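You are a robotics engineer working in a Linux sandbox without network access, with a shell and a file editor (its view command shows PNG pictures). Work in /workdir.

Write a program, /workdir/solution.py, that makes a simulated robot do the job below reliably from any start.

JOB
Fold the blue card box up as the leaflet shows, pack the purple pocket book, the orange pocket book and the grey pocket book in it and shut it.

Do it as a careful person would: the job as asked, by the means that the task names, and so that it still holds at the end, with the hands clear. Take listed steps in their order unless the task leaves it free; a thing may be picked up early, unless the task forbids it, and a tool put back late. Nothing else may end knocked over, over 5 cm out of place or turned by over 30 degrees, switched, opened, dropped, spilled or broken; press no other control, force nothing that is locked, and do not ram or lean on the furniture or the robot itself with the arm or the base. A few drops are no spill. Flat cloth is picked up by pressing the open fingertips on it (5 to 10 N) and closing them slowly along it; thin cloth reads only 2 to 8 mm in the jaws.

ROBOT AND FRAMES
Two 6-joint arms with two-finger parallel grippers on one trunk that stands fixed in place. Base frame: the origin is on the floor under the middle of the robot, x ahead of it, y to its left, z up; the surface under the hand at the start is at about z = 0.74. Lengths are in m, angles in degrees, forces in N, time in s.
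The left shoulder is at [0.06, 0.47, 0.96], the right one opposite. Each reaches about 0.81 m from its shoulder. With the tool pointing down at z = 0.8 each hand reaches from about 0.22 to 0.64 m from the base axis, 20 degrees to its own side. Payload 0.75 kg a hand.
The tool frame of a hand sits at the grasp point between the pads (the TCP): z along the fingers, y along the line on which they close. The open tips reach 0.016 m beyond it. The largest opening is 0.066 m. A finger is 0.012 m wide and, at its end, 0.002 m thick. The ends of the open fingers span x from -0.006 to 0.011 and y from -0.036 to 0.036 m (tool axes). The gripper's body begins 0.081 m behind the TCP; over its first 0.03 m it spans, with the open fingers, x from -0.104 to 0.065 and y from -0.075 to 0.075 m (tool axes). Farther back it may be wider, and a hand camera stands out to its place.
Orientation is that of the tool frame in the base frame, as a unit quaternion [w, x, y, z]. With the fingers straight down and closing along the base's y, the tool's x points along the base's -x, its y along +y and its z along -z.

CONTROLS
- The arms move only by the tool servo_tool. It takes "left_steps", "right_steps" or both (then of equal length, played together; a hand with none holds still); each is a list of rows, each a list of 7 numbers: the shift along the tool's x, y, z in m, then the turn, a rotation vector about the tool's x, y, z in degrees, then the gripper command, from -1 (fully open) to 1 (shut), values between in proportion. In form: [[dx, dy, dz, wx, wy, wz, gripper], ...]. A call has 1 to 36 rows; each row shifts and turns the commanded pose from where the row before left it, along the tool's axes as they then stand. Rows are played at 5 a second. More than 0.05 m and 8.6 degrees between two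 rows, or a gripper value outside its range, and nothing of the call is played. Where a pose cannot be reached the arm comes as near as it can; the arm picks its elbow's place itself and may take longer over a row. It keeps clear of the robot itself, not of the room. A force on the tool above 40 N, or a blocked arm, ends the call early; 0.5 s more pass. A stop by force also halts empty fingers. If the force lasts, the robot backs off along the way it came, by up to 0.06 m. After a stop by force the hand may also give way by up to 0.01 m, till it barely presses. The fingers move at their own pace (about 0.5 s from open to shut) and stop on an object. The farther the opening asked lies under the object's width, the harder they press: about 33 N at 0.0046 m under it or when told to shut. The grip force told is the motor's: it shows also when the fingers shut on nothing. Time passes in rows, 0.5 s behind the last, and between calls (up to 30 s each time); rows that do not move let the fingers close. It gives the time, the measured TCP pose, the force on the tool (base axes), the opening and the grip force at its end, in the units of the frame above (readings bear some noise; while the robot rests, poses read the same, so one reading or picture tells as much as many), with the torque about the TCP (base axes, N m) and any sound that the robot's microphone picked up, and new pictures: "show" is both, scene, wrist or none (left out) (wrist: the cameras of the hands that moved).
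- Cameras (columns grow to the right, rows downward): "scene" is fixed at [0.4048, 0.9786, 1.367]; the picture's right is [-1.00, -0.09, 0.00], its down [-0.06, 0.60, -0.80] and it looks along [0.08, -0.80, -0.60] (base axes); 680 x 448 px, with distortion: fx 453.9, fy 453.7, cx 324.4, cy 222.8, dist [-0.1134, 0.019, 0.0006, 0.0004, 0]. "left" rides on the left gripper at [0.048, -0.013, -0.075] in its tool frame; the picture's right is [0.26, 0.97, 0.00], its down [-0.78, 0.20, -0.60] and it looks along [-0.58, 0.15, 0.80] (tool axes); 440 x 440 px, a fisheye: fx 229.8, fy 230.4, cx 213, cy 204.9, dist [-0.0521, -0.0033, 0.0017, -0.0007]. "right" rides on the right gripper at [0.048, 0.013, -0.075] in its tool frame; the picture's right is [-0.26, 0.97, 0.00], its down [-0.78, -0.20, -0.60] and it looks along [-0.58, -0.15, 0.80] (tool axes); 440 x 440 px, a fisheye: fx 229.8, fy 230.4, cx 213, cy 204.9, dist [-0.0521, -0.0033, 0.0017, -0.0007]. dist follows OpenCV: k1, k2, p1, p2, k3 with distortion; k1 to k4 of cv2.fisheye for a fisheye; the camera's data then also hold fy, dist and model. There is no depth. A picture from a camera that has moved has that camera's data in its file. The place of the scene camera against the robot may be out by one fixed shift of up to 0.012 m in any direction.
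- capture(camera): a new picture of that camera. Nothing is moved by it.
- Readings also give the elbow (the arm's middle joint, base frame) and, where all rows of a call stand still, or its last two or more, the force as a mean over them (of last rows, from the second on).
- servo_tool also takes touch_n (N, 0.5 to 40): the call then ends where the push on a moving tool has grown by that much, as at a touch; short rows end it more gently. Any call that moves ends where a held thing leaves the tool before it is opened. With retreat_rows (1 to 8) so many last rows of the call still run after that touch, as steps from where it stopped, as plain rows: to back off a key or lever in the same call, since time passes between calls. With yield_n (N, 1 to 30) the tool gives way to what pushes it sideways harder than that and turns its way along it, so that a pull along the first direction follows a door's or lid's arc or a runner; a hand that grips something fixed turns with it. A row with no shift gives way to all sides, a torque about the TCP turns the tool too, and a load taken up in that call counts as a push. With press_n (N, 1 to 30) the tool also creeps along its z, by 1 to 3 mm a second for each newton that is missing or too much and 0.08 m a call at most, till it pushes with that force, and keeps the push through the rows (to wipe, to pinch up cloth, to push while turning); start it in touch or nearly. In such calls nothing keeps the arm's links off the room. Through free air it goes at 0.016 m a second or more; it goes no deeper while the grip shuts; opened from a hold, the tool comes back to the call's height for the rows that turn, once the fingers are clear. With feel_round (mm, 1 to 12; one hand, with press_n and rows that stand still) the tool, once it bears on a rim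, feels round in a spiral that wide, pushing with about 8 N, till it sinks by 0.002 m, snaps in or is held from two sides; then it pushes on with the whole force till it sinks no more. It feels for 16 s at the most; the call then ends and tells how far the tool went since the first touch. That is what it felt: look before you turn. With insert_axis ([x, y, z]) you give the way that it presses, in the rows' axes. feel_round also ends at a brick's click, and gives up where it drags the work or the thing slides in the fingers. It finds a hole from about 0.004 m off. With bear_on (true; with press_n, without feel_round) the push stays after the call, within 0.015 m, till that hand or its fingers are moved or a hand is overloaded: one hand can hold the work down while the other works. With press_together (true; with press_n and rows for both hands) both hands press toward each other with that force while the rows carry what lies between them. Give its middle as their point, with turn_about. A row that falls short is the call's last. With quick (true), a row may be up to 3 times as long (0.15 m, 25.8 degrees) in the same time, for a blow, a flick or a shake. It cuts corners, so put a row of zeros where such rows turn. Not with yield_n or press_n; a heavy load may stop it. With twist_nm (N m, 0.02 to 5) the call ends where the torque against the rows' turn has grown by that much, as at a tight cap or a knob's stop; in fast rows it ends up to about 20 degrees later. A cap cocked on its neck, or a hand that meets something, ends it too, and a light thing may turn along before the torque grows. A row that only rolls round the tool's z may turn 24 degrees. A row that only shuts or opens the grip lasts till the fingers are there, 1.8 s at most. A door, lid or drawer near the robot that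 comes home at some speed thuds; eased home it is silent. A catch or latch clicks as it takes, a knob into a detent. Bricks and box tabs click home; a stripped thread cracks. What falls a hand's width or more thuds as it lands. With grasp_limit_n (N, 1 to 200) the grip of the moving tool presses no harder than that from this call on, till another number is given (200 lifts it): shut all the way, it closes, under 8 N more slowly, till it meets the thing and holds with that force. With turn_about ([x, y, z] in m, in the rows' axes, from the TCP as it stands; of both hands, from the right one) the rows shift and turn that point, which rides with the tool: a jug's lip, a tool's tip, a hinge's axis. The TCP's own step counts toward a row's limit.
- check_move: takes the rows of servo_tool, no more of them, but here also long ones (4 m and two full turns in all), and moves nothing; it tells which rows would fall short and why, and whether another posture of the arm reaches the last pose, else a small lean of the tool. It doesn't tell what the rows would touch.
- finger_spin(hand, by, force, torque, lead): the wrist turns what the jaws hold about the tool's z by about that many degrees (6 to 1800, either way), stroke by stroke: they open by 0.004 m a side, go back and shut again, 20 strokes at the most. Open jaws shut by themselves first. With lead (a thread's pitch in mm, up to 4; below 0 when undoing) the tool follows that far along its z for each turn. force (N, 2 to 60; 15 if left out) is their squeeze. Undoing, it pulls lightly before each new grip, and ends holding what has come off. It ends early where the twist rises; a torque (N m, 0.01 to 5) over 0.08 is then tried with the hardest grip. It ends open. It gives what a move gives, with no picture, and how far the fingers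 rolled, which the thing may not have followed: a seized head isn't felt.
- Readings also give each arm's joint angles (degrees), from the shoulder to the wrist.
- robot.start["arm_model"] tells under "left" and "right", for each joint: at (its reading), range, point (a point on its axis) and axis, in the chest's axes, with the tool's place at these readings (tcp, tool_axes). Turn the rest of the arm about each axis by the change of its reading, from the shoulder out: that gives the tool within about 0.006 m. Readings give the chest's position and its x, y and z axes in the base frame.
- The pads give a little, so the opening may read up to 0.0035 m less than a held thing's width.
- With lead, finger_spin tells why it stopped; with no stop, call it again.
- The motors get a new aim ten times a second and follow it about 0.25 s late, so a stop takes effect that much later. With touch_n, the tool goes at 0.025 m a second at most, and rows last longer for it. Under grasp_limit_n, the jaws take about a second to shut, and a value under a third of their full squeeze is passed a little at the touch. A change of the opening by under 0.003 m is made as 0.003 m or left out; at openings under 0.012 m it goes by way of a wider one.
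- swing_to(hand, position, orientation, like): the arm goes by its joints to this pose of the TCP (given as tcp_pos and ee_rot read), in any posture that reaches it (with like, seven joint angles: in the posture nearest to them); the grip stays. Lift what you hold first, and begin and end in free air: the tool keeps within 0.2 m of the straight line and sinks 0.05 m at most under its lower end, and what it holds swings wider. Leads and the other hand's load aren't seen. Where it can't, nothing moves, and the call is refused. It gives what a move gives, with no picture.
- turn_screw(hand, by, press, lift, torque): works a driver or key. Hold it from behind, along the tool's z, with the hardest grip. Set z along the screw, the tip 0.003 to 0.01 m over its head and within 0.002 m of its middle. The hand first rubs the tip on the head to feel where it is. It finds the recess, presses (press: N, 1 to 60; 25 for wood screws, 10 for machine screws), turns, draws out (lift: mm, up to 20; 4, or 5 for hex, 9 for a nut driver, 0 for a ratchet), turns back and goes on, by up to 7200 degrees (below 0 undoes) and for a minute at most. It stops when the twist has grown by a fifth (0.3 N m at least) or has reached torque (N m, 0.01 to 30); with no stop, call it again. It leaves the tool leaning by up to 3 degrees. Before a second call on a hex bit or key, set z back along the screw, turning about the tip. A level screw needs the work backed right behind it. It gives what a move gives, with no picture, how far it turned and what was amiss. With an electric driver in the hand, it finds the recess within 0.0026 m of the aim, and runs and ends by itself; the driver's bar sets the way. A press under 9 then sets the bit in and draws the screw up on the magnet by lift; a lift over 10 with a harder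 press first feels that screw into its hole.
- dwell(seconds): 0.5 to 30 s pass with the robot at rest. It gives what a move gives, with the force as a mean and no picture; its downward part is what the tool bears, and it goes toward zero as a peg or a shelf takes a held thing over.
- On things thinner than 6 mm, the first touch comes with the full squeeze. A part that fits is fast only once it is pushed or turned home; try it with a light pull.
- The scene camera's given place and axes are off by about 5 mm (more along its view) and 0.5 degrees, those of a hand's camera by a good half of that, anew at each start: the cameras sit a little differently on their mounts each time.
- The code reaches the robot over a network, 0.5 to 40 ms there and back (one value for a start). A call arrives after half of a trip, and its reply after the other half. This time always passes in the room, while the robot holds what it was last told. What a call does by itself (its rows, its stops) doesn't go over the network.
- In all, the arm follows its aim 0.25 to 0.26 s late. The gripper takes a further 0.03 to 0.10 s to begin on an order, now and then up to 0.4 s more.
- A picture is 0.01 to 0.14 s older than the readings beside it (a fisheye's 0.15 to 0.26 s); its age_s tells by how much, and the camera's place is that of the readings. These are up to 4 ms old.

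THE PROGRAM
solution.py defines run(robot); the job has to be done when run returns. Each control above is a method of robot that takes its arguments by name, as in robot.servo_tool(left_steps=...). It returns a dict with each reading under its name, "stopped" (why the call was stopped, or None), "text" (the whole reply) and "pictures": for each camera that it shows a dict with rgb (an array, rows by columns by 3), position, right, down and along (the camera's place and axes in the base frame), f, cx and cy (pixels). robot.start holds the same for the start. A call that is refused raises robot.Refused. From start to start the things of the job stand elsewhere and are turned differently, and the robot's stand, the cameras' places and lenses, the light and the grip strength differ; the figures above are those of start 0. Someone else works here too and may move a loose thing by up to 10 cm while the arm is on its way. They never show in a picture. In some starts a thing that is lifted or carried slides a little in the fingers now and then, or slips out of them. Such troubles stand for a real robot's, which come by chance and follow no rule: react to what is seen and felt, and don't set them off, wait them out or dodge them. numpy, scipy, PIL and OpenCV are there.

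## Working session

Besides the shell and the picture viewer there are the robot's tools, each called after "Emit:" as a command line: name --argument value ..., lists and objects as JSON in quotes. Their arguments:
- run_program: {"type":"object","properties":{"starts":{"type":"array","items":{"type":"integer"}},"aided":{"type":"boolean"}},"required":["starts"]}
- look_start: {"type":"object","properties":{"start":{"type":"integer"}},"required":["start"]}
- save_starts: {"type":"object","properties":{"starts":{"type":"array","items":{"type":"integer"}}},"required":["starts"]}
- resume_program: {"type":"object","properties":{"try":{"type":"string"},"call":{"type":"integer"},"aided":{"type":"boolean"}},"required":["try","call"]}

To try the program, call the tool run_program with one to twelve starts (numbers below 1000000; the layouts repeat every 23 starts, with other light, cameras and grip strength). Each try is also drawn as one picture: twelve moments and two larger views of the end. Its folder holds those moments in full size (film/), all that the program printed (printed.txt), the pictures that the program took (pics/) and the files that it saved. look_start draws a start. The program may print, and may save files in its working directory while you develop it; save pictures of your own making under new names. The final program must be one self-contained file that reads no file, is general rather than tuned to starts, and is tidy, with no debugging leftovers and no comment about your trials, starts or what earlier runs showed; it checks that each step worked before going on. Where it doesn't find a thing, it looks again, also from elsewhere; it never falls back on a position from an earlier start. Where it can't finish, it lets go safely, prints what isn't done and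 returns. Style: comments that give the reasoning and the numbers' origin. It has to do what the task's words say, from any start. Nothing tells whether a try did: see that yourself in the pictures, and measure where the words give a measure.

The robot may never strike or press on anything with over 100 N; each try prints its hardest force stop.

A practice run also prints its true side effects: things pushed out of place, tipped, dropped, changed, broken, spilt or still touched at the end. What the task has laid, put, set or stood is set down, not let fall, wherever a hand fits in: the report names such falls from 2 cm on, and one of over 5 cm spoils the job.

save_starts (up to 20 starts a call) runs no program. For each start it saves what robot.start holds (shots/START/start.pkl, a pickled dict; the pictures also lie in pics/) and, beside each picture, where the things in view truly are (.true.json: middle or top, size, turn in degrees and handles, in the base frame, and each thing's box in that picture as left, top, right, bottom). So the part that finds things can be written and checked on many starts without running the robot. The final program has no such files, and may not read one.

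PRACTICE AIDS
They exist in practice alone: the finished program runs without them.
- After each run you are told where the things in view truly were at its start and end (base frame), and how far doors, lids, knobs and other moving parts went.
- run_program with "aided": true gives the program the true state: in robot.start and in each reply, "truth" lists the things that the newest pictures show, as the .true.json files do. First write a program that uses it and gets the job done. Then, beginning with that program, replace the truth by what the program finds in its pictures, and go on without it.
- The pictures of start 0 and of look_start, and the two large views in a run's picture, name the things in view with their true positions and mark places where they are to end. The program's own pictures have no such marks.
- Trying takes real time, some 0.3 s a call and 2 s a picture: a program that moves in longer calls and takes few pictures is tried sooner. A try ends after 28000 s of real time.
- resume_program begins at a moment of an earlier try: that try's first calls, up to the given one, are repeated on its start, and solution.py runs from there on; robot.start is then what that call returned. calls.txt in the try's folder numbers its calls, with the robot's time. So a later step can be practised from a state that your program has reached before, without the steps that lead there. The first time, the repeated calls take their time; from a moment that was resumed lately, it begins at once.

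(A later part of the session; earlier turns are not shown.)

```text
truly, at the start (base frame, m): blue card box middle [0.373, 0.402, 0.741], turned -73.0 degrees; purple pocket book middle [0.421, 0.092, 0.748], turned -57.0 degrees; blue card box inside top [0.375, 0.402, 0.743], turned -73.0 degrees; orange pocket book middle [0.274, 0.116, 0.748], turned 25.0 degrees; grey pocket book middle [0.387, -0.136, 0.748], turned 162.0 degrees; letter i block middle [0.277, -0.029, 0.752], turned -76.0 degrees; blue card box back wall middle [0.458, 0.428, 0.741], turned to -0.0 degrees (shut 90.0, open 0.0); blue card box left side middle [0.335, 0.527, 0.741], turned to 0.0 degrees (shut 90.0, open 0.0); blue card box front wall middle [0.289, 0.376, 0.741], turned to -0.0 degrees (shut 90.0, open 0.0); blue card box left back ear middle [0.419, 0.552, 0.741], turned to 0.0 degrees (shut 90.0, open 0.0); blue card box wall top middle [0.263, 0.368, 0.741], turned to -0.0 degrees (shut 90.0, open 0.0); blue card box left front ear middle [0.249, 0.5, 0.741], turned to -0.0 degrees (shut 90.0, open 0.0); blue card box inner wall middle [0.237, 0.36, 0.741], turned to -0.0 degrees (shut 90.0, open 0.0); blue card box right side middle [0.412, 0.277, 0.741], turned to 0.0 degrees (shut 90.0, open 0.0); blue card box lid middle [0.537, 0.452, 0.741], turned to -0.0 degrees (shut 90.0, open 0.0); blue card box right back ear middle [0.495, 0.303, 0.741], turned to 0.0 degrees (shut 90.0, open 0.0)
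truly, at the end (base frame, m): blue card box inside top [0.335, 0.249, 0.743], turned -80.0 degrees; blue card box left lid wing middle [0.319, 0.35, 0.772], turned to 88.0 degrees (shut 90.0, open 0.0); blue card box left side middle [0.314, 0.353, 0.766], turned to 90.3 degrees (shut 90.0, open 0.0); blue card box lid middle [0.341, 0.25, 0.79], turned to 92.4 degrees (shut 90.0, open 0.0); blue card box wall top middle [0.274, 0.237, 0.789], turned to 94.4 degrees (shut 90.0, open 0.0); blue card box lid flap middle [0.282, 0.239, 0.77], turned to 86.7 degrees (shut 90.0, open 0.0); blue card box inner wall middle [0.277, 0.238, 0.765], turned to 85.2 degrees (shut 90.0, open 0.0); blue card box front wall middle [0.27, 0.237, 0.766], turned to 89.4 degrees (shut 90.0, open 0.0); blue card box back wall middle [0.398, 0.26, 0.766], turned to 87.4 degrees (shut 90.0, open 0.0); blue card box right side middle [0.353, 0.144, 0.766], turned to 90.7 degrees (shut 90.0, open 0.0)
truly, parts that move: blue card box back wall turns from 90 (shut) to 0 (open) degrees: -0 at the start, -0.8 to 90.5 on the way, 87.4 at the end; blue card box left side turns from 90 (shut) to 0 (open) degrees: 0 at the start, 0 to 157.6 on the way, 90.3 at the end; blue card box front wall turns from 90 (shut) to 0 (open) degrees: -0 at the start, -0.1 to 90.3 on the way, 89.4 at the end; blue card box left back ear turns from 90 (shut) to 0 (open) degrees: 0 at the start, -67.8 to 150.4 on the way, 89.4 at the end; blue card box wall top turns from 90 (shut) to 0 (open) degrees: -0 at the start, -0 to 147.1 on the way, 94.4 at the end; blue card box left front ear turns from 90 (shut) to 0 (open) degrees: -0 at the start, -67.8 to 149.5 on the way, 89.6 at the end; blue card box inner wall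 turns from 90 (shut) to 0 (open) degrees: -0 at the start, -1.1 to 109.1 on the way, 85.2 at the end; blue card box right side turns from 90 (shut) to 0 (open) degrees: 0 at the start, 0 to 158.3 on the way, 90.7 at the end

start 168: the program ran to its end; ended at 1768 s after 1024 calls; force stops 0; side effects: none; picture: runs/125_start168/film.png
truly, at the start (base frame, m): blue card box middle [0.369, 0.185, 0.741], turned -92.0 degrees; purple pocket book middle [0.474, -0.189, 0.748], turned 77.0 degrees; blue card box inside top [0.37, 0.185, 0.743], turned -92.0 degrees; orange pocket book middle [0.512, -0.097, 0.748], turned -109.0 degrees; grey pocket book middle [0.293, -0.083, 0.748], turned -123.0 degrees; letter i block middle [0.269, -0.209, 0.752], turned -84.0 degrees; blue card box right side middle [0.365, 0.055, 0.741], turned to 0.0 degrees (shut 90.0, open 0.0); blue card box right front ear middle [0.275, 0.058, 0.741], turned to -0.0 degrees (shut 90.0, open 0.0); blue card box front wall middle [0.28, 0.188, 0.741], turned to -0.0 degrees (shut 90.0, open 0.0); blue card box wall top middle [0.253, 0.189, 0.741], turned to -0.0 degrees (shut 90.0, open 0.0); blue card box inner wall middle [0.226, 0.19, 0.741], turned to -0.0 degrees (shut 90.0, open 0.0); blue card box right back ear middle [0.452, 0.052, 0.741], turned to 0.0 degrees (shut 90.0, open 0.0); blue card box back wall middle [0.457, 0.182, 0.741], turned to -0.0 degrees (shut 90.0, open 0.0); blue card box left front ear middle [0.283, 0.319, 0.741], turned to -0.0 degrees (shut 90.0, open 0.0); blue card box left side middle [0.373, 0.316, 0.741], turned to 0.0 degrees (shut 90.0, open 0.0); blue card box left back ear middle [0.461, 0.313, 0.741], turned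 to 0.0 degrees (shut 90.0, open 0.0)
truly, at the end (base frame, m): blue card box inside top [0.339, 0.221, 0.743], turned -77.0 degrees; blue card box left lid wing middle [0.319, 0.322, 0.768], turned to 88.1 degrees (shut 90.0, open 0.0); blue card box left side middle [0.313, 0.324, 0.766], turned to 90.4 degrees (shut 90.0, open 0.0); blue card box lid middle [0.344, 0.222, 0.786], turned to 95.5 degrees (shut 90.0, open 0.0); blue card box wall top middle [0.278, 0.207, 0.789], turned to 94.9 degrees (shut 90.0, open 0.0); letter r block middle [0.502, -0.369, 0.752], turned -91.0 degrees; blue card box inner wall middle [0.281, 0.208, 0.765], turned to 84.5 degrees (shut 90.0, open 0.0); blue card box lid flap middle [0.286, 0.209, 0.763], turned to 83.9 degrees (shut 90.0, open 0.0); blue card box front wall middle [0.275, 0.206, 0.766], turned to 89.4 degrees (shut 90.0, open 0.0); blue card box back wall middle [0.401, 0.236, 0.766], turned to 87.6 degrees (shut 90.0, open 0.0); letter i block middle [0.269, -0.209, 0.752], turned -84.0 degrees; iron type frame middle [0.556, -0.521, 0.75], turned -93.0 degrees; star block middle [0.572, -0.372, 0.752], turned -90.0 degrees; blue card box right side middle [0.361, 0.118, 0.766], turned to 91.5 degrees (shut 90.0, open 0.0)
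truly, parts that move: blue card box right side turns from 90 (shut) to 0 (open) degrees: 0 at the start, 0 to 159.1 on the way, 91.5 at the end; blue card box right front ear turns from 90 (shut) to 0 (open) degrees: -0 at the start, -72.6 to 151.7 on the way, 89.6 at the end; blue card box front wall turns from 90 (shut) to 0 (open) degrees: -0 at the start, -0.1 to 89.9 on the way, 89.4 at the end; blue card box wall top turns from 90 (shut) to 0 (open) degrees: -0 at the start, -0 to 144.8 on the way, 94.9 at the end; blue card box inner wall turns from 90 (shut) to 0 (open) degrees: -0 at the start, -1.1 to 108.2 on the way, 84.5 at the end; blue card box right back ear turns from 90 (shut) to 0 (open) degrees: 0 at the start, -72.6 to 150.7 on the way, 89.5 at the end; blue card box back wall turns from 90 (shut) to 0 (open) degrees: -0 at the start, -0.6 to 90.5 on the way, 87.6 at the end; blue card box left front ear turns from 90 (shut) to 0 (open) degrees: -0 at the start, -61.2 to 150.7 on the way, 89.6 at the end

start 169: the program ran to its end; ended at 2053 s after 1214 calls; force stops 0; side effects: none; picture: runs/125_start169/film.png
truly, at the start (base frame, m): blue card box middle [0.47, 0.047, 0.741], turned 66.0 degrees; purple pocket book middle [0.59, -0.184, 0.748], turned 111.0 degrees; blue card box inside top [0.469, 0.047, 0.743], turned 66.0 degrees; orange pocket book middle [0.402, -0.191, 0.748], turned 105.0 degrees; grey pocket book middle [0.325, -0.317, 0.748], turned 49.0 degrees; blue card box back wall middle [0.39, 0.083, 0.741], turned to -0.0 degrees (shut 90.0, open 0.0); blue card box lid middle [0.314, 0.117, 0.741], turned to -0.0 degrees (shut 90.0, open 0.0); blue card box left lid wing middle [0.262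, 0.009, 0.741], turned to 0.0 degrees (shut 90.0, open 0.0); blue card box left back ear middle [0.337, -0.036, 0.741], turned to 0.0 degrees (shut 90.0, open 0.0); blue card box lid flap middle [0.242, 0.149, 0.741], turned to 0.0 degrees (shut 90.0, open 0.0); letter r block middle [0.52, -0.383, 0.752], turned -89.0 degrees; blue card box right lid wing middle [0.36, 0.227, 0.741], turned to 0.0 degrees (shut 90.0, open 0.0); blue card box right back ear middle [0.443, 0.202, 0.741], turned to 0.0 degrees (shut 90.0, open 0.0); blue card box left side middle [0.417, -0.073, 0.741], turned to 0.0 degrees (shut 90.0, open 0.0); star block middle [0.59, -0.383, 0.752], turned -88.0 degrees; letter i block middle [0.28, -0.232, 0.752], turned -81.0 degrees
truly, at the end (base frame, m): blue card box inside top [0.323, 0.139, 0.743], turned -64.0 degrees; blue card box left lid wing middle [0.282, 0.232, 0.769], turned to 91.2 degrees (shut 90.0, open 0.0); blue card box left side middle [0.276, 0.234, 0.766], turned to 90.5 degrees (shut 90.0, open 0.0); letter i block middle [0.28, -0.232, 0.752], turned -81.0 degrees; letter r block middle [0.52, -0.383, 0.752], turned -89.0 degrees; blue card box lid middle [0.328, 0.142, 0.787], turned to 94.8 degrees (shut 90.0, open 0.0); blue card box back wall middle [0.381, 0.167, 0.766], turned to 87.5 degrees (shut 90.0, open 0.0); iron type frame middle [0.579, -0.533, 0.75], turned -90.0 degrees; blue card box wall top middle [0.267, 0.112, 0.789], turned to 94.6 degrees (shut 90.0, open 0.0); star block middle [0.59, -0.383, 0.752], turned -88.0 degrees; blue card box lid flap middle [0.274, 0.116, 0.765], turned to 84.3 degrees (shut 90.0, open 0.0); blue card box inner wall middle [0.27, 0.114, 0.765], turned to 85.0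 degrees (shut 90.0, open 0.0); blue card box front wall middle [0.264, 0.111, 0.766], turned to 89.5 degrees (shut 90.0, open 0.0)
truly, parts that move: blue card box back wall turns from 90 (shut) to 0 (open) degrees: -0 at the start, -0.7 to 90.5 on the way, 87.5 at the end; blue card box lid turns from 90 (shut) to 0 (open) degrees: -0 at the start, -0.1 to 94.8 on the way, 94.8 at the end; blue card box left lid wing turns from 90 (shut) to 0 (open) degrees: 0 at the start, 0 to 158 on the way, 91.2 at the end; blue card box left back ear turns from 90 (shut) to 0 (open) degrees: 0 at the start, -69.7 to 148.9 on the way, 89.5 at the end; blue card box lid flap turns from 90 (shut) to 0 (open) degrees: 0 at the start, 0 to 107.9 on the way, 84.3 at the end; blue card box right lid wing turns from 90 (shut) to 0 (open) degrees: 0 at the start, 0 to 158.7 on the way, 91.2 at the end; blue card box right back ear turns from 90 (shut) to 0 (open) degrees: 0 at the start, -56 to 148.6 on the way, 89.4 at the end; blue card box left side turns from 90 (shut) to 0 (open) degrees: 0 at the start, 0 to 158.2 on the way, 90.5 at the end

start 170: the program ran to its end; ended at 1819 s after 1055 calls; force stops 0; side effects: none; picture: runs/125_start170/film.png
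truly, at the start (base frame, m): blue card box middle [0.41, 0.228, 0.741], turned -70.0 degrees; purple pocket book middle [0.328, -0.074, 0.748], turned -123.0 degrees; blue card box inside top [0.412, 0.229, 0.743], turned -70.0 degrees; orange pocket book middle [0.619, -0.175, 0.748], turned -118.0 degrees; grey pocket book middle [0.451, -0.253, 0.748], turned -32.0 degrees; blue card box front wall middle [0.327, 0.198, 0.741], turned to -0.0 degrees (shut 90.0, open 0.0); blue card box wall top middle [0.302, 0.189, 0.741], turned to -0.0 degrees (shut 90.0, open 0.0); blue card box inner wall middle [0.276, 0.179, 0.741], turned to -0.0 degrees (shut 90.0, open 0.0); blue card box left front ear middle [0.281, 0.32, 0.741], turned to -0.0 degrees (shut 90.0, open 0.0); blue card box left side middle [0.366, 0.351, 0.741], turned to 0.0 degrees (shut 90.0, open 0.0); blue card box right front ear middle [0.37, 0.075, 0.741], turned to -0.0 degrees (shut 90.0, open 0.0); blue card box back wall middle [0.493, 0.258, 0.741], turned to -0.0 degrees (shut 90.0, open 0.0); blue card box right side middle [0.455, 0.105, 0.741], turned to 0.0 degrees (shut 90.0, open 0.0); letter i block middle [0.293, -0.22, 0.752], turned -76.0 degrees; blue card box left back ear middle [0.448, 0.381, 0.741], turned to 0.0 degrees (shut 90.0, open 0.0); blue card box right back ear middle [0.537, 0.135, 0.741], turned to 0.0 degrees (shut 90.0, open 0.0)
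truly, at the end (base frame, m): blue card box inside top [0.31, 0.23, 0.743], turned -68.0 degrees; blue card box left lid wing middle [0.276, 0.325, 0.77], turned to 91.6 degrees (shut 90.0, open 0.0); blue card box left side middle [0.269, 0.328, 0.766], turned to 90.8 degrees (shut 90.0, open 0.0); blue card box lid middle [0.315, 0.232, 0.788], turned to 94.2 degrees (shut 90.0, open 0.0); blue card box back wall middle [0.369, 0.253, 0.766], turned to 87.5 degrees (shut 90.0, open 0.0); blue card box wall top middle [0.252, 0.207, 0.789], turned to 94.3 degrees (shut 90.0, open 0.0); letter i block middle [0.293, -0.22, 0.752], turned -76.0 degrees; blue card box lid flap middle [0.26, 0.21, 0.766], turned to 85.3 degrees (shut 90.0, open 0.0); blue card box inner wall middle [0.255, 0.208, 0.765], turned to 85.0 degrees (shut 90.0, open 0.0); blue card box front wall middle [0.249, 0.205, 0.766], turned to 89.4 degrees (shut 90.0, open 0.0); letter r block middle [0.546, -0.347, 0.752], turned -84.0 degrees; blue card box right lid wing middle [0.351, 0.136, 0.77], turned to 88.8 degrees (shut 90.0, open 0.0); iron type frame middle [0.62, -0.491, 0.75], turned -85.0 degrees; blue card box right side middle [0.348, 0.13, 0.766], turned to 89.8 degrees (shut 90.0, open 0.0)
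truly, parts that move: blue card box front wall turns from 90 (shut) to 0 (open) degrees: -0 at the start, -0.1 to 90.5 on the way, 89.4 at the end; blue card box wall top turns from 90 (shut) to 0 (open) degrees: -0 at the start, -0 to 139.6 on the way, 94.3 at the end; blue card box inner wall turns from 90 (shut) to 0 (open) degrees: -0 at the start, -1.2 to 109.8 on the way, 85 at the end; blue card box left front ear turns from 90 (shut) to 0 (open) degrees: -0 at the start, -71.1 to 150.6 on the way, 89.6 at the end; blue card box left side turns from 90 (shut) to 0 (open) degrees: 0 at the start, 0 to 158.5 on the way, 90.8 at the end; blue card box right front ear turns from 90 (shut) to 0 (open) degrees: -0 at the start, -72.6 to 151.5 on the way, 89.6 at the end; blue card box back wall turns from 90 (shut) to 0 (open) degrees: -0 at the start, -0.6 to 90.5 on the way, 87.5 at the end; blue card box right side turns from 90 (shut) to 0 (open) degrees: 0 at the start, 0 to 159 on the way, 89.8 at the end

start 171: the program ran to its end; ended at 1992 s after 1186 calls; force stops 0; side effects: none; picture: runs/125_start171/film.png
truly, at the start (base frame, m): blue card box middle [0.531, 0.305, 0.741], turned 73.0 degrees; purple pocket book middle [0.433, -0.047, 0.748], turned 16.0 degrees; blue card box inside top [0.529, 0.306, 0.743], turned 73.0 degrees; orange pocket book middle [0.427, -0.205, 0.748], turned 86.0 degrees; grey pocket book middle [0.473, 0.087, 0.748], turned 65.0 degrees; letter i block middle [0.305, -0.087, 0.752], turned -81.0 degrees; blue card box left lid wing middle [0.329, 0.242, 0.741], turned to 0.0 degrees (shut 90.0, open 0.0); blue card box left back ear middle [0.408, 0.207, 0.741], turned to 0.0 degrees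 (shut 90.0, open 0.0); blue card box lid middle [0.367, 0.356, 0.741], turned to -0.0 degrees (shut 90.0, open 0.0); blue card box back wall middle [0.446, 0.331, 0.741], turned to -0.0 degrees (shut 90.0, open 0.0); blue card box left side middle [0.492, 0.181, 0.741], turned to 0.0 degrees (shut 90.0, open 0.0); blue card box lid flap middle [0.292, 0.379, 0.741], turned to 0.0 degrees (shut 90.0, open 0.0); letter r block middle [0.545, -0.238, 0.752], turned -89.0 degrees; blue card box left front ear middle [0.578, 0.154, 0.741], turned to -0.0 degrees (shut 90.0, open 0.0); blue card box right lid wing middle [0.4, 0.471, 0.741], turned to 0.0 degrees (shut 90.0, open 0.0); blue card box right back ear middle [0.485, 0.456, 0.741], turned to 0.0 degrees (shut 90.0, open 0.0)
truly, at the end (base frame, m): blue card box inside top [0.348, 0.24, 0.743], turned -76.0 degrees; blue card box left lid wing middle [0.326, 0.339, 0.77], turned to 91.3 degrees (shut 90.0, open 0.0); blue card box left side middle [0.32, 0.342, 0.766], turned to 90.4 degrees (shut 90.0, open 0.0); blue card box lid middle [0.353, 0.241, 0.788], turned to 93.7 degrees (shut 90.0, open 0.0); blue card box wall top middle [0.287, 0.224, 0.789], turned to 94.9 degrees (shut 90.0, open 0.0); blue card box lid flap middle [0.295, 0.226, 0.767], turned to 85.9 degrees (shut 90.0, open 0.0); blue card box inner wall middle [0.291, 0.225, 0.765], turned to 84.2 degrees (shut 90.0, open 0.0); blue card box front wall middle [0.284, 0.223, 0.766], turned to 89.4 degrees (shut 90.0, open 0.0); blue card box back wall middle [0.41, 0.255, 0.766], turned to 87.4 degrees (shut 90.0, open 0.0); blue card box right lid wing middle [0.376, 0.141, 0.77], turned to 90.1 degrees (shut 90.0, open 0.0); blue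 card box right side middle [0.372, 0.136, 0.766], turned to 91.0 degrees (shut 90.0, open 0.0); iron type frame middle [0.604, -0.388, 0.75], turned -90.0 degrees; letter r block middle [0.545, -0.238, 0.752], turned -89.0 degrees
truly, parts that move: blue card box left lid wing turns from 90 (shut) to 0 (open) degrees: 0 at the start, 0 to 156.6 on the way, 91.3 at the end; blue card box left back ear turns from 90 (shut) to 0 (open) degrees: 0 at the start, -73.1 to 152.1 on the way, 89.4 at the end; blue card box lid turns from 90 (shut) to 0 (open) degrees: -0 at the start, -0.2 to 93.7 on the way, 93.7 at the end; blue card box back wall turns from 90 (shut) to 0 (open) degrees: -0 at the start, -0.7 to 90.5 on the way, 87.4 at the end; blue card box left side turns from 90 (shut) to 0 (open) degrees: 0 at the start, 0 to 159.3 on the way, 90.4 at the end; blue card box lid flap turns from 90 (shut) to 0 (open) degrees: 0 at the start, 0 to 109.9 on the way, 85.9 at the end; blue card box left front ear turns from 90 (shut) to 0 (open) degrees: -0 at the start, -73.1 to 150.2 on the way, 89.6 at the end; blue card box right lid wing turns from 90 (shut) to 0 (open) degrees: 0 at the start, 0 to 156 on the way, 90.1 at the end

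start 172: the program ran to its end; ended at 2184 s after 1314 calls; force stops 0; side effects: none; picture: runs/125_start172/film.png
truly, at the start (base frame, m): blue card box middle [0.353, 0.349, 0.741], turned -107.0 degrees; purple pocket book middle [0.349, 0.001, 0.748], turned -69.0 degrees; blue card box inside top [0.355, 0.348, 0.743], turned -107.0 degrees; orange pocket book middle [0.529, 0.073, 0.748], turned -164.0 degrees; grey pocket book middle [0.424, -0.194, 0.748], turned -90.0 degrees; letter i block middle [0.295, -0.07, 0.752], turned -75.0 degrees; blue card box back wall middle [0.438, 0.323, 0.741], turned to -0.0 degrees (shut 90.0, open 0.0); blue card box left side middle [0.391, 0.474, 0.741], turned to 0.0 degrees (shut 90.0, open 0.0); blue card box front wall middle [0.269, 0.374, 0.741], turned to -0.0 degrees (shut 90.0, open 0.0); blue card box left back ear middle [0.475, 0.449, 0.741], turned to 0.0 degrees (shut 90.0, open 0.0); blue card box wall top middle [0.242, 0.382, 0.741], turned to -0.0 degrees (shut 90.0, open 0.0); blue card box left front ear middle [0.304, 0.499, 0.741], turned to -0.0 degrees (shut 90.0, open 0.0); blue card box lid middle [0.517, 0.3, 0.741], turned to -0.0 degrees (shut 90.0, open 0.0); blue card box inner wall middle [0.217, 0.389, 0.741], turned to -0.0 degrees (shut 90.0, open 0.0); blue card box right side middle [0.316, 0.223, 0.741], turned to 0.0 degrees (shut 90.0, open 0.0); blue card box right back ear middle [0.4, 0.199, 0.741], turned to 0.0 degrees (shut 90.0, open 0.0)
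truly, at the end (base frame, m): blue card box inside top [0.315, 0.125, 0.743], turned -64.0 degrees; blue card box left lid wing middle [0.274, 0.218, 0.769], turned to 91.9 degrees (shut 90.0, open 0.0); blue card box left side middle [0.267, 0.22, 0.766], turned to 90.5 degrees (shut 90.0, open 0.0); blue card box lid middle [0.32, 0.127, 0.787], turned to 94.6 degrees (shut 90.0, open 0.0); blue card box back wall middle [0.372, 0.153, 0.766], turned to 87.5 degrees (shut 90.0, open 0.0); blue card box wall top middle [0.259, 0.098, 0.789], turned to 93.7 degrees (shut 90.0, open 0.0)
truly, parts that move: blue card box back wall turns from 90 (shut) to 0 (open) degrees: -0 at the start, -0.6 to 90.5 on the way, 87.5 at the end; blue card box left side turns from 90 (shut) to 0 (open) degrees: 0 at the start, 0 to 157.1 on the way, 90.5 at the end; blue card box front wall turns from 90 (shut) to 0 (open) degrees: -0 at the start, -0.1 to 90.9 on the way, 89.4 at the end; blue card box left back ear turns from 90 (shut) to 0 (open) degrees: 0 at the start, -66.3 to 151.2 on the way, 89.5 at the end; blue card box wall top turns from 90 (shut) to 0 (open) degrees: -0 at the start, -0 to 138.1 on the way, 93.7 at the end; blue card box left front ear turns from 90 (shut) to 0 (open) degrees: -0 at the start, -66.3 to 150.6 on the way, 89.6 at the end; blue card box lid turns from 90 (shut) to 0 (open) degrees: -0 at the start, -0.1 to 94.6 on the way, 94.6 at the end; blue card box inner wall turns from 90 (shut) to 0 (open) degrees: -0 at the start, -1.2 to 109 on the way, 85.5 at the end
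```

```bash
cd /workdir; for d in runs/125_*; do echo "$d: $(cat $d/printed.txt | head -3)"; done; cat cs.py; python3 cs.py '125*'
```

```text
runs/125_start163: 
runs/125_start164: 
runs/125_start165: 
runs/125_start166: 
runs/125_start167: 
runs/125_start168: 
runs/125_start169: 
runs/125_start170: 
runs/125_start171: 
runs/125_start172: 
runs/125_start176: 
runs/125_start177: 
import glob,cv2,numpy as np,sys
D=sorted(glob.glob('runs/'+sys.argv[1])); ims=[]
for d in D:
    P=sorted(glob.glob(d+'/pics/*_left.png'),key=lambda p:int(p.split('/')[-1].split('_')[0]))
    col=np.vstack([cv2.imread(p)[20:330,40:400] for p in [P[int(k)] for k in (sys.argv[2:] or (-3,-1))]]); cv2.putText(col,d.split('start')[1],(5,25),0,0.9,(255,255,255),2); ims.append(col)
n=(len(ims)+1)//2; ims+=[0*ims[0]]*(2*n-len(ims))
S=np.vstack([np.hstack(ims[:n]),np.hstack(ims[n:])]); cv2.imwrite('v/a.png',cv2.resize(S,None,fx=.8,fy=.8,interpolation=cv2.INTER_AREA))
```

View /workdir/v/a.png

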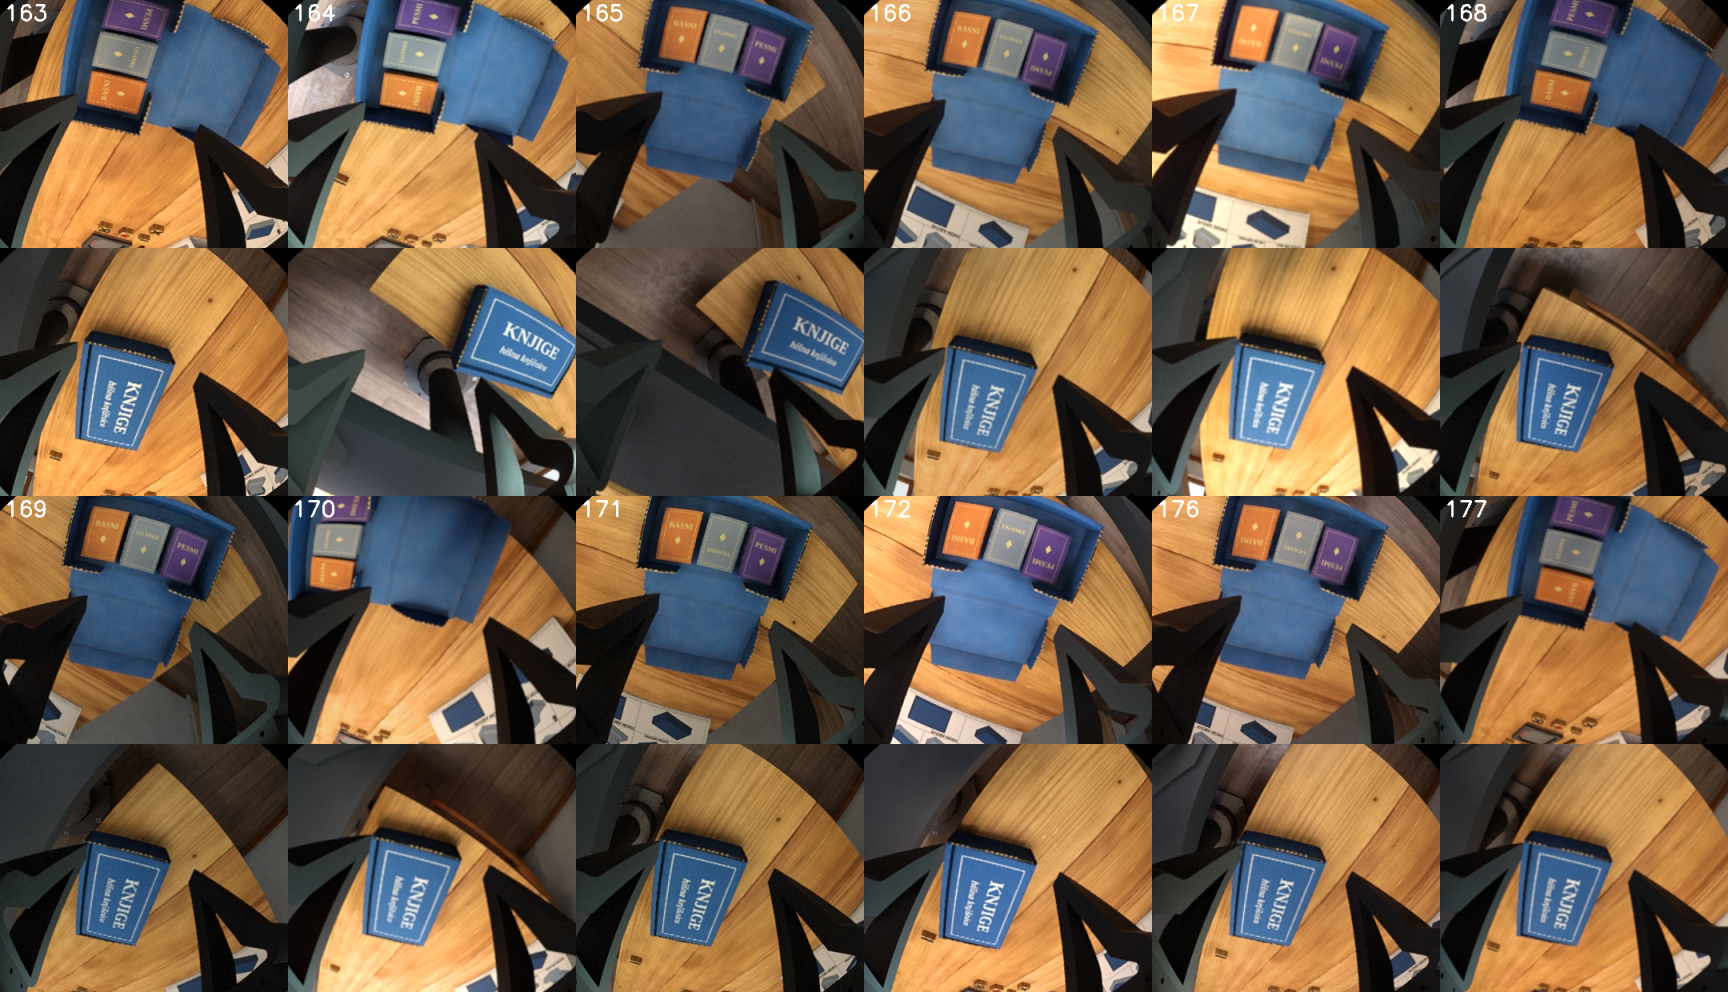

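Emit:
run_program --starts '[173,174,175,178,179,180,181,182,183,184,185]'

```text
start 173: the program ran to its end; ended at 2068 s after 1263 calls; force stops 0; side effects: none; picture: runs/126_start173/film.png
truly, at the start (base frame, m): blue card box middle [0.349, 0.143, 0.741], turned -82.0 degrees; purple pocket book middle [0.408, -0.211, 0.748], turned 55.0 degrees; blue card box inside top [0.351, 0.144, 0.743], turned -82.0 degrees; orange pocket book middle [0.516, -0.07, 0.748], turned 139.0 degrees; grey pocket book middle [0.327, -0.466, 0.748], turned -54.0 degrees; blue card box front wall middle [0.261, 0.131, 0.741], turned to -0.0 degrees (shut 90.0, open 0.0); blue card box right side middle [0.367, 0.014, 0.741], turned to 0.0 degrees (shut 90.0, open 0.0); blue card box wall top middle [0.234, 0.128, 0.741], turned to -0.0 degrees (shut 90.0, open 0.0); blue card box back wall middle [0.436, 0.155, 0.741], turned to -0.0 degrees (shut 90.0, open 0.0); blue card box right front ear middle [0.278, 0.002, 0.741], turned to -0.0 degrees (shut 90.0, open 0.0); blue card box right back ear middle [0.453, 0.026, 0.741], turned to 0.0 degrees (shut 90.0, open 0.0); blue card box inner wall middle [0.208, 0.124, 0.741], turned to -0.0 degrees (shut 90.0, open 0.0); blue card box left side middle [0.331, 0.273, 0.741], turned to 0.0 degrees (shut 90.0, open 0.0); letter i block middle [0.278, -0.211, 0.752], turned -85.0 degrees; blue card box lid middle [0.519, 0.167, 0.741], turned to -0.0 degrees (shut 90.0, open 0.0); blue card box left front ear middle [0.242, 0.261, 0.741], turned to -0.0 degrees (shut 90.0, open 0.0)
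truly, at the end (base frame, m): blue card box middle [0.339, 0.18, 0.741], turned -78.0 degrees; blue card box inside top [0.34, 0.18, 0.743], turned -78.0 degrees; blue card box left side middle [0.316, 0.284, 0.766], turned to 89.9 degrees (shut 90.0, open 0.0); blue card box left lid wing middle [0.322, 0.281, 0.768], turned to 88.9 degrees (shut 90.0, open 0.0); letter r block middle [0.508, -0.375, 0.752], turned -93.0 degrees; letter i block middle [0.278, -0.211, 0.752], turned -85.0 degrees; blue card box lid middle [0.345, 0.182, 0.786], turned to 95.6 degrees (shut 90.0, open 0.0); blue card box wall top middle [0.279, 0.167, 0.789], turned to 94.4 degrees (shut 90.0, open 0.0); iron type frame middle [0.558, -0.529, 0.75], turned -94.0 degrees; blue card box back wall middle [0.402, 0.194, 0.766], turned to 87.6 degrees (shut 90.0, open 0.0); blue card box inner wall middle [0.283, 0.168, 0.765], turned to 84.7 degrees (shut 90.0, open 0.0); blue card box lid flap middle [0.287, 0.169, 0.763], turned to 83.9 degrees (shut 90.0, open 0.0); blue card box front wall middle [0.276, 0.166, 0.766], turned to 89.4 degrees (shut 90.0, open 0.0); star block middle [0.578, -0.38, 0.752], turned -92.0 degrees
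truly, parts that move: blue card box front wall turns from 90 (shut) to 0 (open) degrees: -0 at the start, -0.1 to 90.5 on the way, 89.4 at the end; blue card box right side turns from 90 (shut) to 0 (open) degrees: 0 at the start, 0 to 158.8 on the way, 89.8 at the end; blue card box wall top turns from 90 (shut) to 0 (open) degrees: -0 at the start, -0 to 136.7 on the way, 94.4 at the end; blue card box back wall turns from 90 (shut) to 0 (open) degrees: -0 at the start, -0.7 to 90.5 on the way, 87.6 at the end; blue card box right front ear turns from 90 (shut) to 0 (open) degrees: -0 at the start, -71.6 to 147.8 on the way, 89.6 at the end; blue card box right back ear turns from 90 (shut) to 0 (open) degrees: 0 at the start, -71.6 to 151.7 on the way, 89.4 at the end; blue card box inner wall turns from 90 (shut) to 0 (open) degrees: -0 at the start, -1.1 to 109 on the way, 84.7 at the end; blue card box left side turns from 90 (shut) to 0 (open) degrees: 0 at the start, 0 to 157.8 on the way, 89.9 at the end

start 174: the program ran to its end; ended at 1752 s after 1044 calls; force stops 0; side effects: none; picture: runs/126_start174/film.png
truly, at the start (base frame, m): blue card box middle [0.465, 0.32, 0.741], turned -75.0 degrees; purple pocket book middle [0.555, 0.058, 0.748], turned 29.0 degrees; blue card box inside top [0.466, 0.321, 0.743], turned -75.0 degrees; orange pocket book middle [0.42, 0.051, 0.748], turned 103.0 degrees; grey pocket book middle [0.446, -0.092, 0.748], turned 93.0 degrees; letter i block middle [0.272, -0.062, 0.752], turned -86.0 degrees; blue card box front wall middle [0.379, 0.298, 0.741], turned to -0.0 degrees (shut 90.0, open 0.0); blue card box wall top middle [0.353, 0.291, 0.741], turned to -0.0 degrees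 (shut 90.0, open 0.0); blue card box inner wall middle [0.327, 0.284, 0.741], turned to -0.0 degrees (shut 90.0, open 0.0); blue card box right front ear middle [0.411, 0.171, 0.741], turned to -0.0 degrees (shut 90.0, open 0.0); letter r block middle [0.499, -0.231, 0.752], turned -94.0 degrees; blue card box left front ear middle [0.344, 0.423, 0.741], turned to -0.0 degrees (shut 90.0, open 0.0); blue card box right side middle [0.498, 0.194, 0.741], turned to 0.0 degrees (shut 90.0, open 0.0); blue card box left side middle [0.431, 0.446, 0.741], turned to 0.0 degrees (shut 90.0, open 0.0); blue card box back wall middle [0.55, 0.343, 0.741], turned to -0.0 degrees (shut 90.0, open 0.0); star block middle [0.569, -0.237, 0.752], turned -93.0 degrees
truly, at the end (base frame, m): blue card box left lid wing middle [0.324, 0.325, 0.771], turned to 88.8 degrees (shut 90.0, open 0.0); blue card box left side middle [0.318, 0.328, 0.766], turned to 90.3 degrees (shut 90.0, open 0.0); blue card box lid middle [0.348, 0.226, 0.789], turned to 92.9 degrees (shut 90.0, open 0.0); blue card box wall top middle [0.281, 0.211, 0.789], turned to 94.9 degrees (shut 90.0, open 0.0); blue card box lid flap middle [0.289, 0.213, 0.769], turned to 86.7 degrees (shut 90.0, open 0.0); blue card box inner wall middle [0.285, 0.212, 0.765], turned to 84.3 degrees (shut 90.0, open 0.0); blue card box front wall middle [0.278, 0.211, 0.766], turned to 89.4 degrees (shut 90.0, open 0.0); blue card box back wall middle [0.404, 0.238, 0.766], turned to 87.4 degrees (shut 90.0, open 0.0); iron type frame middle [0.546, -0.386, 0.75], turned -95.0 degrees; letter r block middle [0.499, -0.231, 0.752], turned -94.0 degrees; blue card box right lid wing middle [0.366, 0.125, 0.771], turned to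 89.2 degrees (shut 90.0, open 0.0); blue card box right side middle [0.363, 0.12, 0.766], turned to 90.8 degrees (shut 90.0, open 0.0)
truly, parts that move: blue card box front wall turns from 90 (shut) to 0 (open) degrees: -0 at the start, -0.1 to 90.1 on the way, 89.4 at the end; blue card box wall top turns from 90 (shut) to 0 (open) degrees: -0 at the start, -0 to 138.2 on the way, 94.9 at the end; blue card box inner wall turns from 90 (shut) to 0 (open) degrees: -0 at the start, -1.1 to 109.7 on the way, 84.3 at the end; blue card box right front ear turns from 90 (shut) to 0 (open) degrees: -0 at the start, -70.3 to 152 on the way, 89.6 at the end; blue card box left front ear turns from 90 (shut) to 0 (open) degrees: -0 at the start, -68.8 to 148.9 on the way, 89.6 at the end; blue card box right side turns from 90 (shut) to 0 (open) degrees: 0 at the start, 0 to 158.6 on the way, 90.8 at the end; blue card box left side turns from 90 (shut) to 0 (open) degrees: 0 at the start, 0 to 157.8 on the way, 90.3 at the end; blue card box back wall turns from 90 (shut) to 0 (open) degrees: -0 at the start, -0.6 to 90.5 on the way, 87.4 at the end

start 175: the program ran to its end; ended at 1680 s after 978 calls; force stops 0; side effects: none; picture: runs/126_start175/film.png
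truly, at the start (base frame, m): blue card box middle [0.425, 0.301, 0.741], turned 73.0 degrees; purple pocket book middle [0.338, 0.038, 0.748], turned 99.0 degrees; blue card box inside top [0.424, 0.301, 0.743], turned 73.0 degrees; orange pocket book middle [0.564, -0.091, 0.748], turned -144.0 degrees; grey pocket book middle [0.414, -0.266, 0.748], turned 4.0 degrees; blue card box back wall middle [0.341, 0.326, 0.741], turned to -0.0 degrees (shut 90.0, open 0.0); blue card box left back ear middle [0.304, 0.201, 0.741], turned to 0.0 degrees (shut 90.0, open 0.0); blue card box left side middle [0.388, 0.176, 0.741], turned to 0.0 degrees (shut 90.0, open 0.0); blue card box lid middle [0.261, 0.35, 0.741], turned to -0.0 degrees (shut 90.0, open 0.0); blue card box left lid wing middle [0.224, 0.236, 0.741], turned to 0.0 degrees (shut 90.0, open 0.0); blue card box front wall middle [0.51, 0.276, 0.741], turned to -0.0 degrees (shut 90.0, open 0.0); blue card box left front ear middle [0.474, 0.15, 0.741], turned to -0.0 degrees (shut 90.0, open 0.0); letter i block middle [0.303, -0.101, 0.752], turned -78.0 degrees; blue card box wall top middle [0.536, 0.268, 0.741], turned to -0.0 degrees (shut 90.0, open 0.0); blue card box right back ear middle [0.378, 0.451, 0.741], turned to 0.0 degrees (shut 90.0, open 0.0); blue card box right side middle [0.462, 0.426, 0.741], turned to 0.0 degrees (shut 90.0, open 0.0)
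truly, at the end (base frame, m): blue card box inside top [0.339, 0.204, 0.743], turned -75.0 degrees; blue card box left lid wing middle [0.316, 0.303, 0.77], turned to 89.9 degrees (shut 90.0, open 0.0); blue card box left side middle [0.31, 0.306, 0.766], turned to 90.0 degrees (shut 90.0, open 0.0); blue card box lid middle [0.344, 0.205, 0.788], turned to 94.1 degrees (shut 90.0, open 0.0); blue card box wall top middle [0.278, 0.188, 0.789], turned to 94.4 degrees (shut 90.0, open 0.0); blue card box back wall middle [0.4, 0.22, 0.766], turned to 87.5 degrees (shut 90.0, open 0.0); blue card box lid flap middle [0.286, 0.19, 0.766], turned to 85.5 degrees (shut 90.0, open 0.0); blue card box inner wall middle [0.282, 0.189, 0.765], turned to 84.8 degrees (shut 90.0, open 0.0); blue card box front wall middle [0.275, 0.187, 0.766], turned to 89.4 degrees (shut 90.0, open 0.0)
truly, parts that move: blue card box back wall turns from 90 (shut) to 0 (open) degrees: -0 at the start, -0.7 to 90.5 on the way, 87.5 at the end; blue card box left back ear turns from 90 (shut) to 0 (open) degrees: 0 at the start, -46.6 to 152.1 on the way, 89.4 at the end; blue card box left side turns from 90 (shut) to 0 (open) degrees: 0 at the start, 0 to 153.6 on the way, 90 at the end; blue card box lid turns from 90 (shut) to 0 (open) degrees: -0 at the start, -0.1 to 94.1 on the way, 94.1 at the end; blue card box left lid wing turns from 90 (shut) to 0 (open) degrees: 0 at the start, 0 to 157.6 on the way, 89.9 at the end; blue card box front wall turns from 90 (shut) to 0 (open) degrees: -0 at the start, -0.1 to 90.5 on the way, 89.4 at the end; blue card box left front ear turns from 90 (shut) to 0 (open) degrees: -0 at the start, -46.3 to 151.1 on the way, 89.6 at the end; blue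 card box wall top turns from 90 (shut) to 0 (open) degrees: -0 at the start, -0 to 136.8 on the way, 94.4 at the end

start 178: the program ran to its end; ended at 2096 s after 1264 calls; force stops 0; side effects: none; picture: runs/126_start178/film.png
truly, at the start (base frame, m): blue card box middle [0.417, 0.372, 0.741], turned -91.0 degrees; purple pocket book middle [0.361, 0.101, 0.748], turned -139.0 degrees; blue card box inside top [0.418, 0.372, 0.743], turned -91.0 degrees; orange pocket book middle [0.441, -0.141, 0.748], turned -100.0 degrees; grey pocket book middle [0.461, 0.009, 0.748], turned -170.0 degrees; blue card box front wall middle [0.328, 0.374, 0.741], turned to -0.0 degrees (shut 90.0, open 0.0); blue card box wall top middle [0.301, 0.374, 0.741], turned to -0.0 degrees (shut 90.0, open 0.0); blue card box back wall middle [0.505, 0.371, 0.741], turned to -0.0 degrees (shut 90.0, open 0.0); blue card box right side middle [0.415, 0.241, 0.741], turned to 0.0 degrees (shut 90.0, open 0.0); blue card box inner wall middle [0.274, 0.374, 0.741], turned to -0.0 degrees (shut 90.0, open 0.0); blue card box right front ear middle [0.325, 0.243, 0.741], turned to -0.0 degrees (shut 90.0, open 0.0); blue card box left side middle [0.419, 0.503, 0.741], turned to 0.0 degrees (shut 90.0, open 0.0); letter i block middle [0.307, -0.075, 0.752], turned -76.0 degrees; blue card box right back ear middle [0.502, 0.24, 0.741], turned to 0.0 degrees (shut 90.0, open 0.0); blue card box left front ear middle [0.329, 0.504, 0.741], turned to -0.0 degrees (shut 90.0, open 0.0); blue card box left back ear middle [0.506, 0.501, 0.741], turned to 0.0 degrees (shut 90.0, open 0.0)
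truly, at the end (base frame, m): blue card box left lid wing middle [0.301, 0.276, 0.77], turned to 89.8 degrees (shut 90.0, open 0.0); blue card box left side middle [0.295, 0.278, 0.766], turned to 89.8 degrees (shut 90.0, open 0.0); blue card box lid middle [0.336, 0.179, 0.787], turned to 94.5 degrees (shut 90.0, open 0.0); blue card box back wall middle [0.391, 0.198, 0.766], turned to 87.5 degrees (shut 90.0, open 0.0); blue card box wall top middle [0.271, 0.158, 0.789], turned to 94.9 degrees (shut 90.0, open 0.0); blue card box lid flap middle [0.279, 0.161, 0.766], turned to 85.1 degrees (shut 90.0, open 0.0); blue card box inner wall middle [0.275, 0.159, 0.765], turned to 84.2 degrees (shut 90.0, open 0.0); blue card box front wall middle [0.268, 0.157, 0.766], turned to 89.4 degrees (shut 90.0, open 0.0)
truly, parts that move: blue card box front wall turns from 90 (shut) to 0 (open) degrees: -0 at the start, -0.1 to 90 on the way, 89.4 at the end; blue card box wall top turns from 90 (shut) to 0 (open) degrees: -0 at the start, -0 to 144.4 on the way, 94.9 at the end; blue card box back wall turns from 90 (shut) to 0 (open) degrees: -0 at the start, -0.6 to 90.5 on the way, 87.5 at the end; blue card box right side turns from 90 (shut) to 0 (open) degrees: 0 at the start, 0 to 158 on the way, 91 at the end; blue card box inner wall turns from 90 (shut) to 0 (open) degrees: -0 at the start, -1.2 to 109.9 on the way, 84.2 at the end; blue card box right front ear turns from 90 (shut) to 0 (open) degrees: -0 at the start, -68.9 to 150.4 on the way, 89.6 at the end; blue card box left side turns from 90 (shut) to 0 (open) degrees: 0 at the start, 0 to 155.9 on the way, 89.8 at the end; blue card box right back ear turns from 90 (shut) to 0 (open) degrees: 0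 at the start, -68.9 to 150.7 on the way, 89.5 at the end

start 179: the program ran to its end; ended at 1937 s after 1124 calls; force stops 1, the hardest at 46 N; side effects: none; picture: runs/126_start179/film.png
truly, at the start (base frame, m): blue card box middle [0.409, 0.296, 0.741], turned -115.0 degrees; purple pocket book middle [0.482, 0.013, 0.748], turned 72.0 degrees; blue card box inside top [0.41, 0.295, 0.743], turned -115.0 degrees; orange pocket book middle [0.461, -0.087, 0.748], turned -134.0 degrees; grey pocket book middle [0.306, -0.133, 0.748], turned -102.0 degrees; letter i block middle [0.272, -0.043, 0.752], turned -84.0 degrees; letter r block middle [0.503, -0.206, 0.752], turned -92.0 degrees; blue card box right back ear middle [0.432, 0.14, 0.741], turned to 0.0 degrees (shut 90.0, open 0.0); blue card box right side middle [0.353, 0.177, 0.741], turned to 0.0 degrees (shut 90.0, open 0.0); blue card box right lid wing middle [0.515, 0.113, 0.741], turned to 0.0 degrees (shut 90.0, open 0.0); blue card box right front ear middle [0.272, 0.216, 0.741], turned to -0.0 degrees (shut 90.0, open 0.0); blue card box front wall middle [0.329, 0.333, 0.741], turned to -0.0 degrees (shut 90.0, open 0.0); blue card box wall top middle [0.304, 0.345, 0.741], turned to -0.0 degrees (shut 90.0, open 0.0); star block middle [0.573, -0.21, 0.752], turned -91.0 degrees; blue card box inner wall middle [0.28, 0.356, 0.741], turned to -0.0 degrees (shut 90.0, open 0.0); blue card box back wall middle [0.489, 0.258, 0.741], turned to -0.0 degrees (shut 90.0, open 0.0)
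truly, at the end (base frame, m): blue card box inside top [0.34, 0.227, 0.743], turned -73.0 degrees; blue card box left side middle [0.308, 0.328, 0.766], turned to 91.4 degrees (shut 90.0, open 0.0); blue card box lid middle [0.345, 0.228, 0.787], turned to 95.2 degrees (shut 90.0, open 0.0); blue card box wall top middle [0.28, 0.209, 0.789], turned to 94.6 degrees (shut 90.0, open 0.0); blue card box back wall middle [0.401, 0.245, 0.766], turned to 87.6 degrees (shut 90.0, open 0.0); blue card box inner wall middle [0.283, 0.21, 0.765], turned to 84.5 degrees (shut 90.0, open 0.0); blue card box lid flap middle [0.288, 0.211, 0.764], turned to 84.4 degrees (shut 90.0, open 0.0); blue card box front wall middle [0.277, 0.208, 0.766], turned to 89.4 degrees (shut 90.0, open 0.0); iron type frame middle [0.555, -0.359, 0.75], turned -93.0 degrees; letter r block middle [0.503, -0.206, 0.752], turned -92.0 degrees; blue card box right side middle [0.369, 0.124, 0.766], turned to 90.4 degrees (shut 90.0, open 0.0)
truly, parts that move: blue card box right back ear turns from 90 (shut) to 0 (open) degrees: 0 at the start, -73.2 to 150.3 on the way, 89.4 at the end; blue card box right side turns from 90 (shut) to 0 (open) degrees: 0 at the start, 0 to 159.2 on the way, 90.4 at the end; blue card box right lid wing turns from 90 (shut) to 0 (open) degrees: 0 at the start, 0 to 158.1 on the way, 90.7 at the end; blue card box right front ear turns from 90 (shut) to 0 (open) degrees: -0 at the start, -73.2 to 150.1 on the way, 89.6 at the end; blue card box front wall turns from 90 (shut) to 0 (open) degrees: -0 at the start, -0.1 to 90.7 on the way, 89.4 at the end; blue card box wall top turns from 90 (shut) to 0 (open) degrees: -0 at the start, -0 to 137 on the way, 94.6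 at the end; blue card box inner wall turns from 90 (shut) to 0 (open) degrees: -0 at the start, -1.2 to 109.6 on the way, 84.5 at the end; blue card box back wall turns from 90 (shut) to 0 (open) degrees: -0 at the start, -1.3 to 90.5 on the way, 87.6 at the end

start 180: the program ran to its end; ended at 1595 s after 879 calls; force stops 0; side effects: none; picture: runs/126_start180/film.png
truly, at the start (base frame, m): blue card box middle [0.387, 0.118, 0.741], turned -48.0 degrees; purple pocket book middle [0.559, -0.207, 0.748], turned -47.0 degrees; blue card box inside top [0.389, 0.119, 0.743], turned -48.0 degrees; orange pocket book middle [0.555, -0.081, 0.748], turned -122.0 degrees; grey pocket book middle [0.438, -0.147, 0.748], turned -170.0 degrees; blue card box front wall middle [0.322, 0.059, 0.741], turned to -0.0 degrees (shut 90.0, open 0.0); blue card box wall top middle [0.301, 0.041, 0.741], turned to -0.0 degrees (shut 90.0, open 0.0); blue card box left side middle [0.3, 0.215, 0.741], turned to 0.0 degrees (shut 90.0, open 0.0); blue card box left front ear middle [0.233, 0.155, 0.741], turned to -0.0 degrees (shut 90.0, open 0.0); blue card box inner wall middle [0.281, 0.023, 0.741], turned to -0.0 degrees (shut 90.0, open 0.0); blue card box back wall middle [0.453, 0.177, 0.741], turned to -0.0 degrees (shut 90.0, open 0.0); blue card box left back ear middle [0.365, 0.274, 0.741], turned to 0.0 degrees (shut 90.0, open 0.0); blue card box right side middle [0.475, 0.021, 0.741], turned to 0.0 degrees (shut 90.0, open 0.0); letter i block middle [0.324, -0.253, 0.752], turned -74.0 degrees; blue card box right front ear middle [0.407, -0.039, 0.741], turned to -0.0 degrees (shut 90.0, open 0.0); blue card box right back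 ear middle [0.54, 0.079, 0.741], turned to 0.0 degrees (shut 90.0, open 0.0)
truly, at the end (base frame, m): blue card box inside top [0.348, 0.19, 0.743], turned -71.0 degrees; blue card box left lid wing middle [0.318, 0.287, 0.77], turned to 91.9 degrees (shut 90.0, open 0.0); blue card box left side middle [0.312, 0.29, 0.766], turned to 90.5 degrees (shut 90.0, open 0.0); letter i block middle [0.324, -0.253, 0.752], turned -74.0 degrees; blue card box lid middle [0.353, 0.192, 0.787], turned to 94.5 degrees (shut 90.0, open 0.0); blue card box wall top middle [0.289, 0.17, 0.789], turned to 94.8 degrees (shut 90.0, open 0.0); blue card box back wall middle [0.408, 0.211, 0.766], turned to 87.5 degrees (shut 90.0, open 0.0); blue card box lid flap middle [0.297, 0.172, 0.766], turned to 85.0 degrees (shut 90.0, open 0.0); blue card box inner wall middle [0.292, 0.171, 0.765], turned to 84.5 degrees (shut 90.0, open 0.0); blue card box front wall middle [0.286, 0.169, 0.766], turned to 89.4 degrees (shut 90.0, open 0.0); letter r block middle [0.58, -0.374, 0.752], turned -82.0 degrees
truly, parts that move: blue card box front wall turns from 90 (shut) to 0 (open) degrees: -0 at the start, -0.1 to 90.2 on the way, 89.4 at the end; blue card box wall top turns from 90 (shut) to 0 (open) degrees: -0 at the start, -0 to 138.3 on the way, 94.8 at the end; blue card box left side turns from 90 (shut) to 0 (open) degrees: 0 at the start, 0 to 155.8 on the way, 90.5 at the end; blue card box left front ear turns from 90 (shut) to 0 (open) degrees: -0 at the start, -62.2 to 151.5 on the way, 89.6 at the end; blue card box inner wall turns from 90 (shut) to 0 (open) degrees: -0 at the start, -1 to 108.4 on the way, 84.5 at the end; blue card box back wall turns from 90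 (shut) to 0 (open) degrees: -0 at the start, -0.7 to 90.5 on the way, 87.5 at the end; blue card box left back ear turns from 90 (shut) to 0 (open) degrees: 0 at the start, -62.1 to 149.6 on the way, 89.4 at the end; blue card box right side turns from 90 (shut) to 0 (open) degrees: 0 at the start, 0 to 157.9 on the way, 89.8 at the end

start 181: the program ran to its end; ended at 2104 s after 1229 calls; force stops 0; side effects: none; picture: runs/126_start181/film.png
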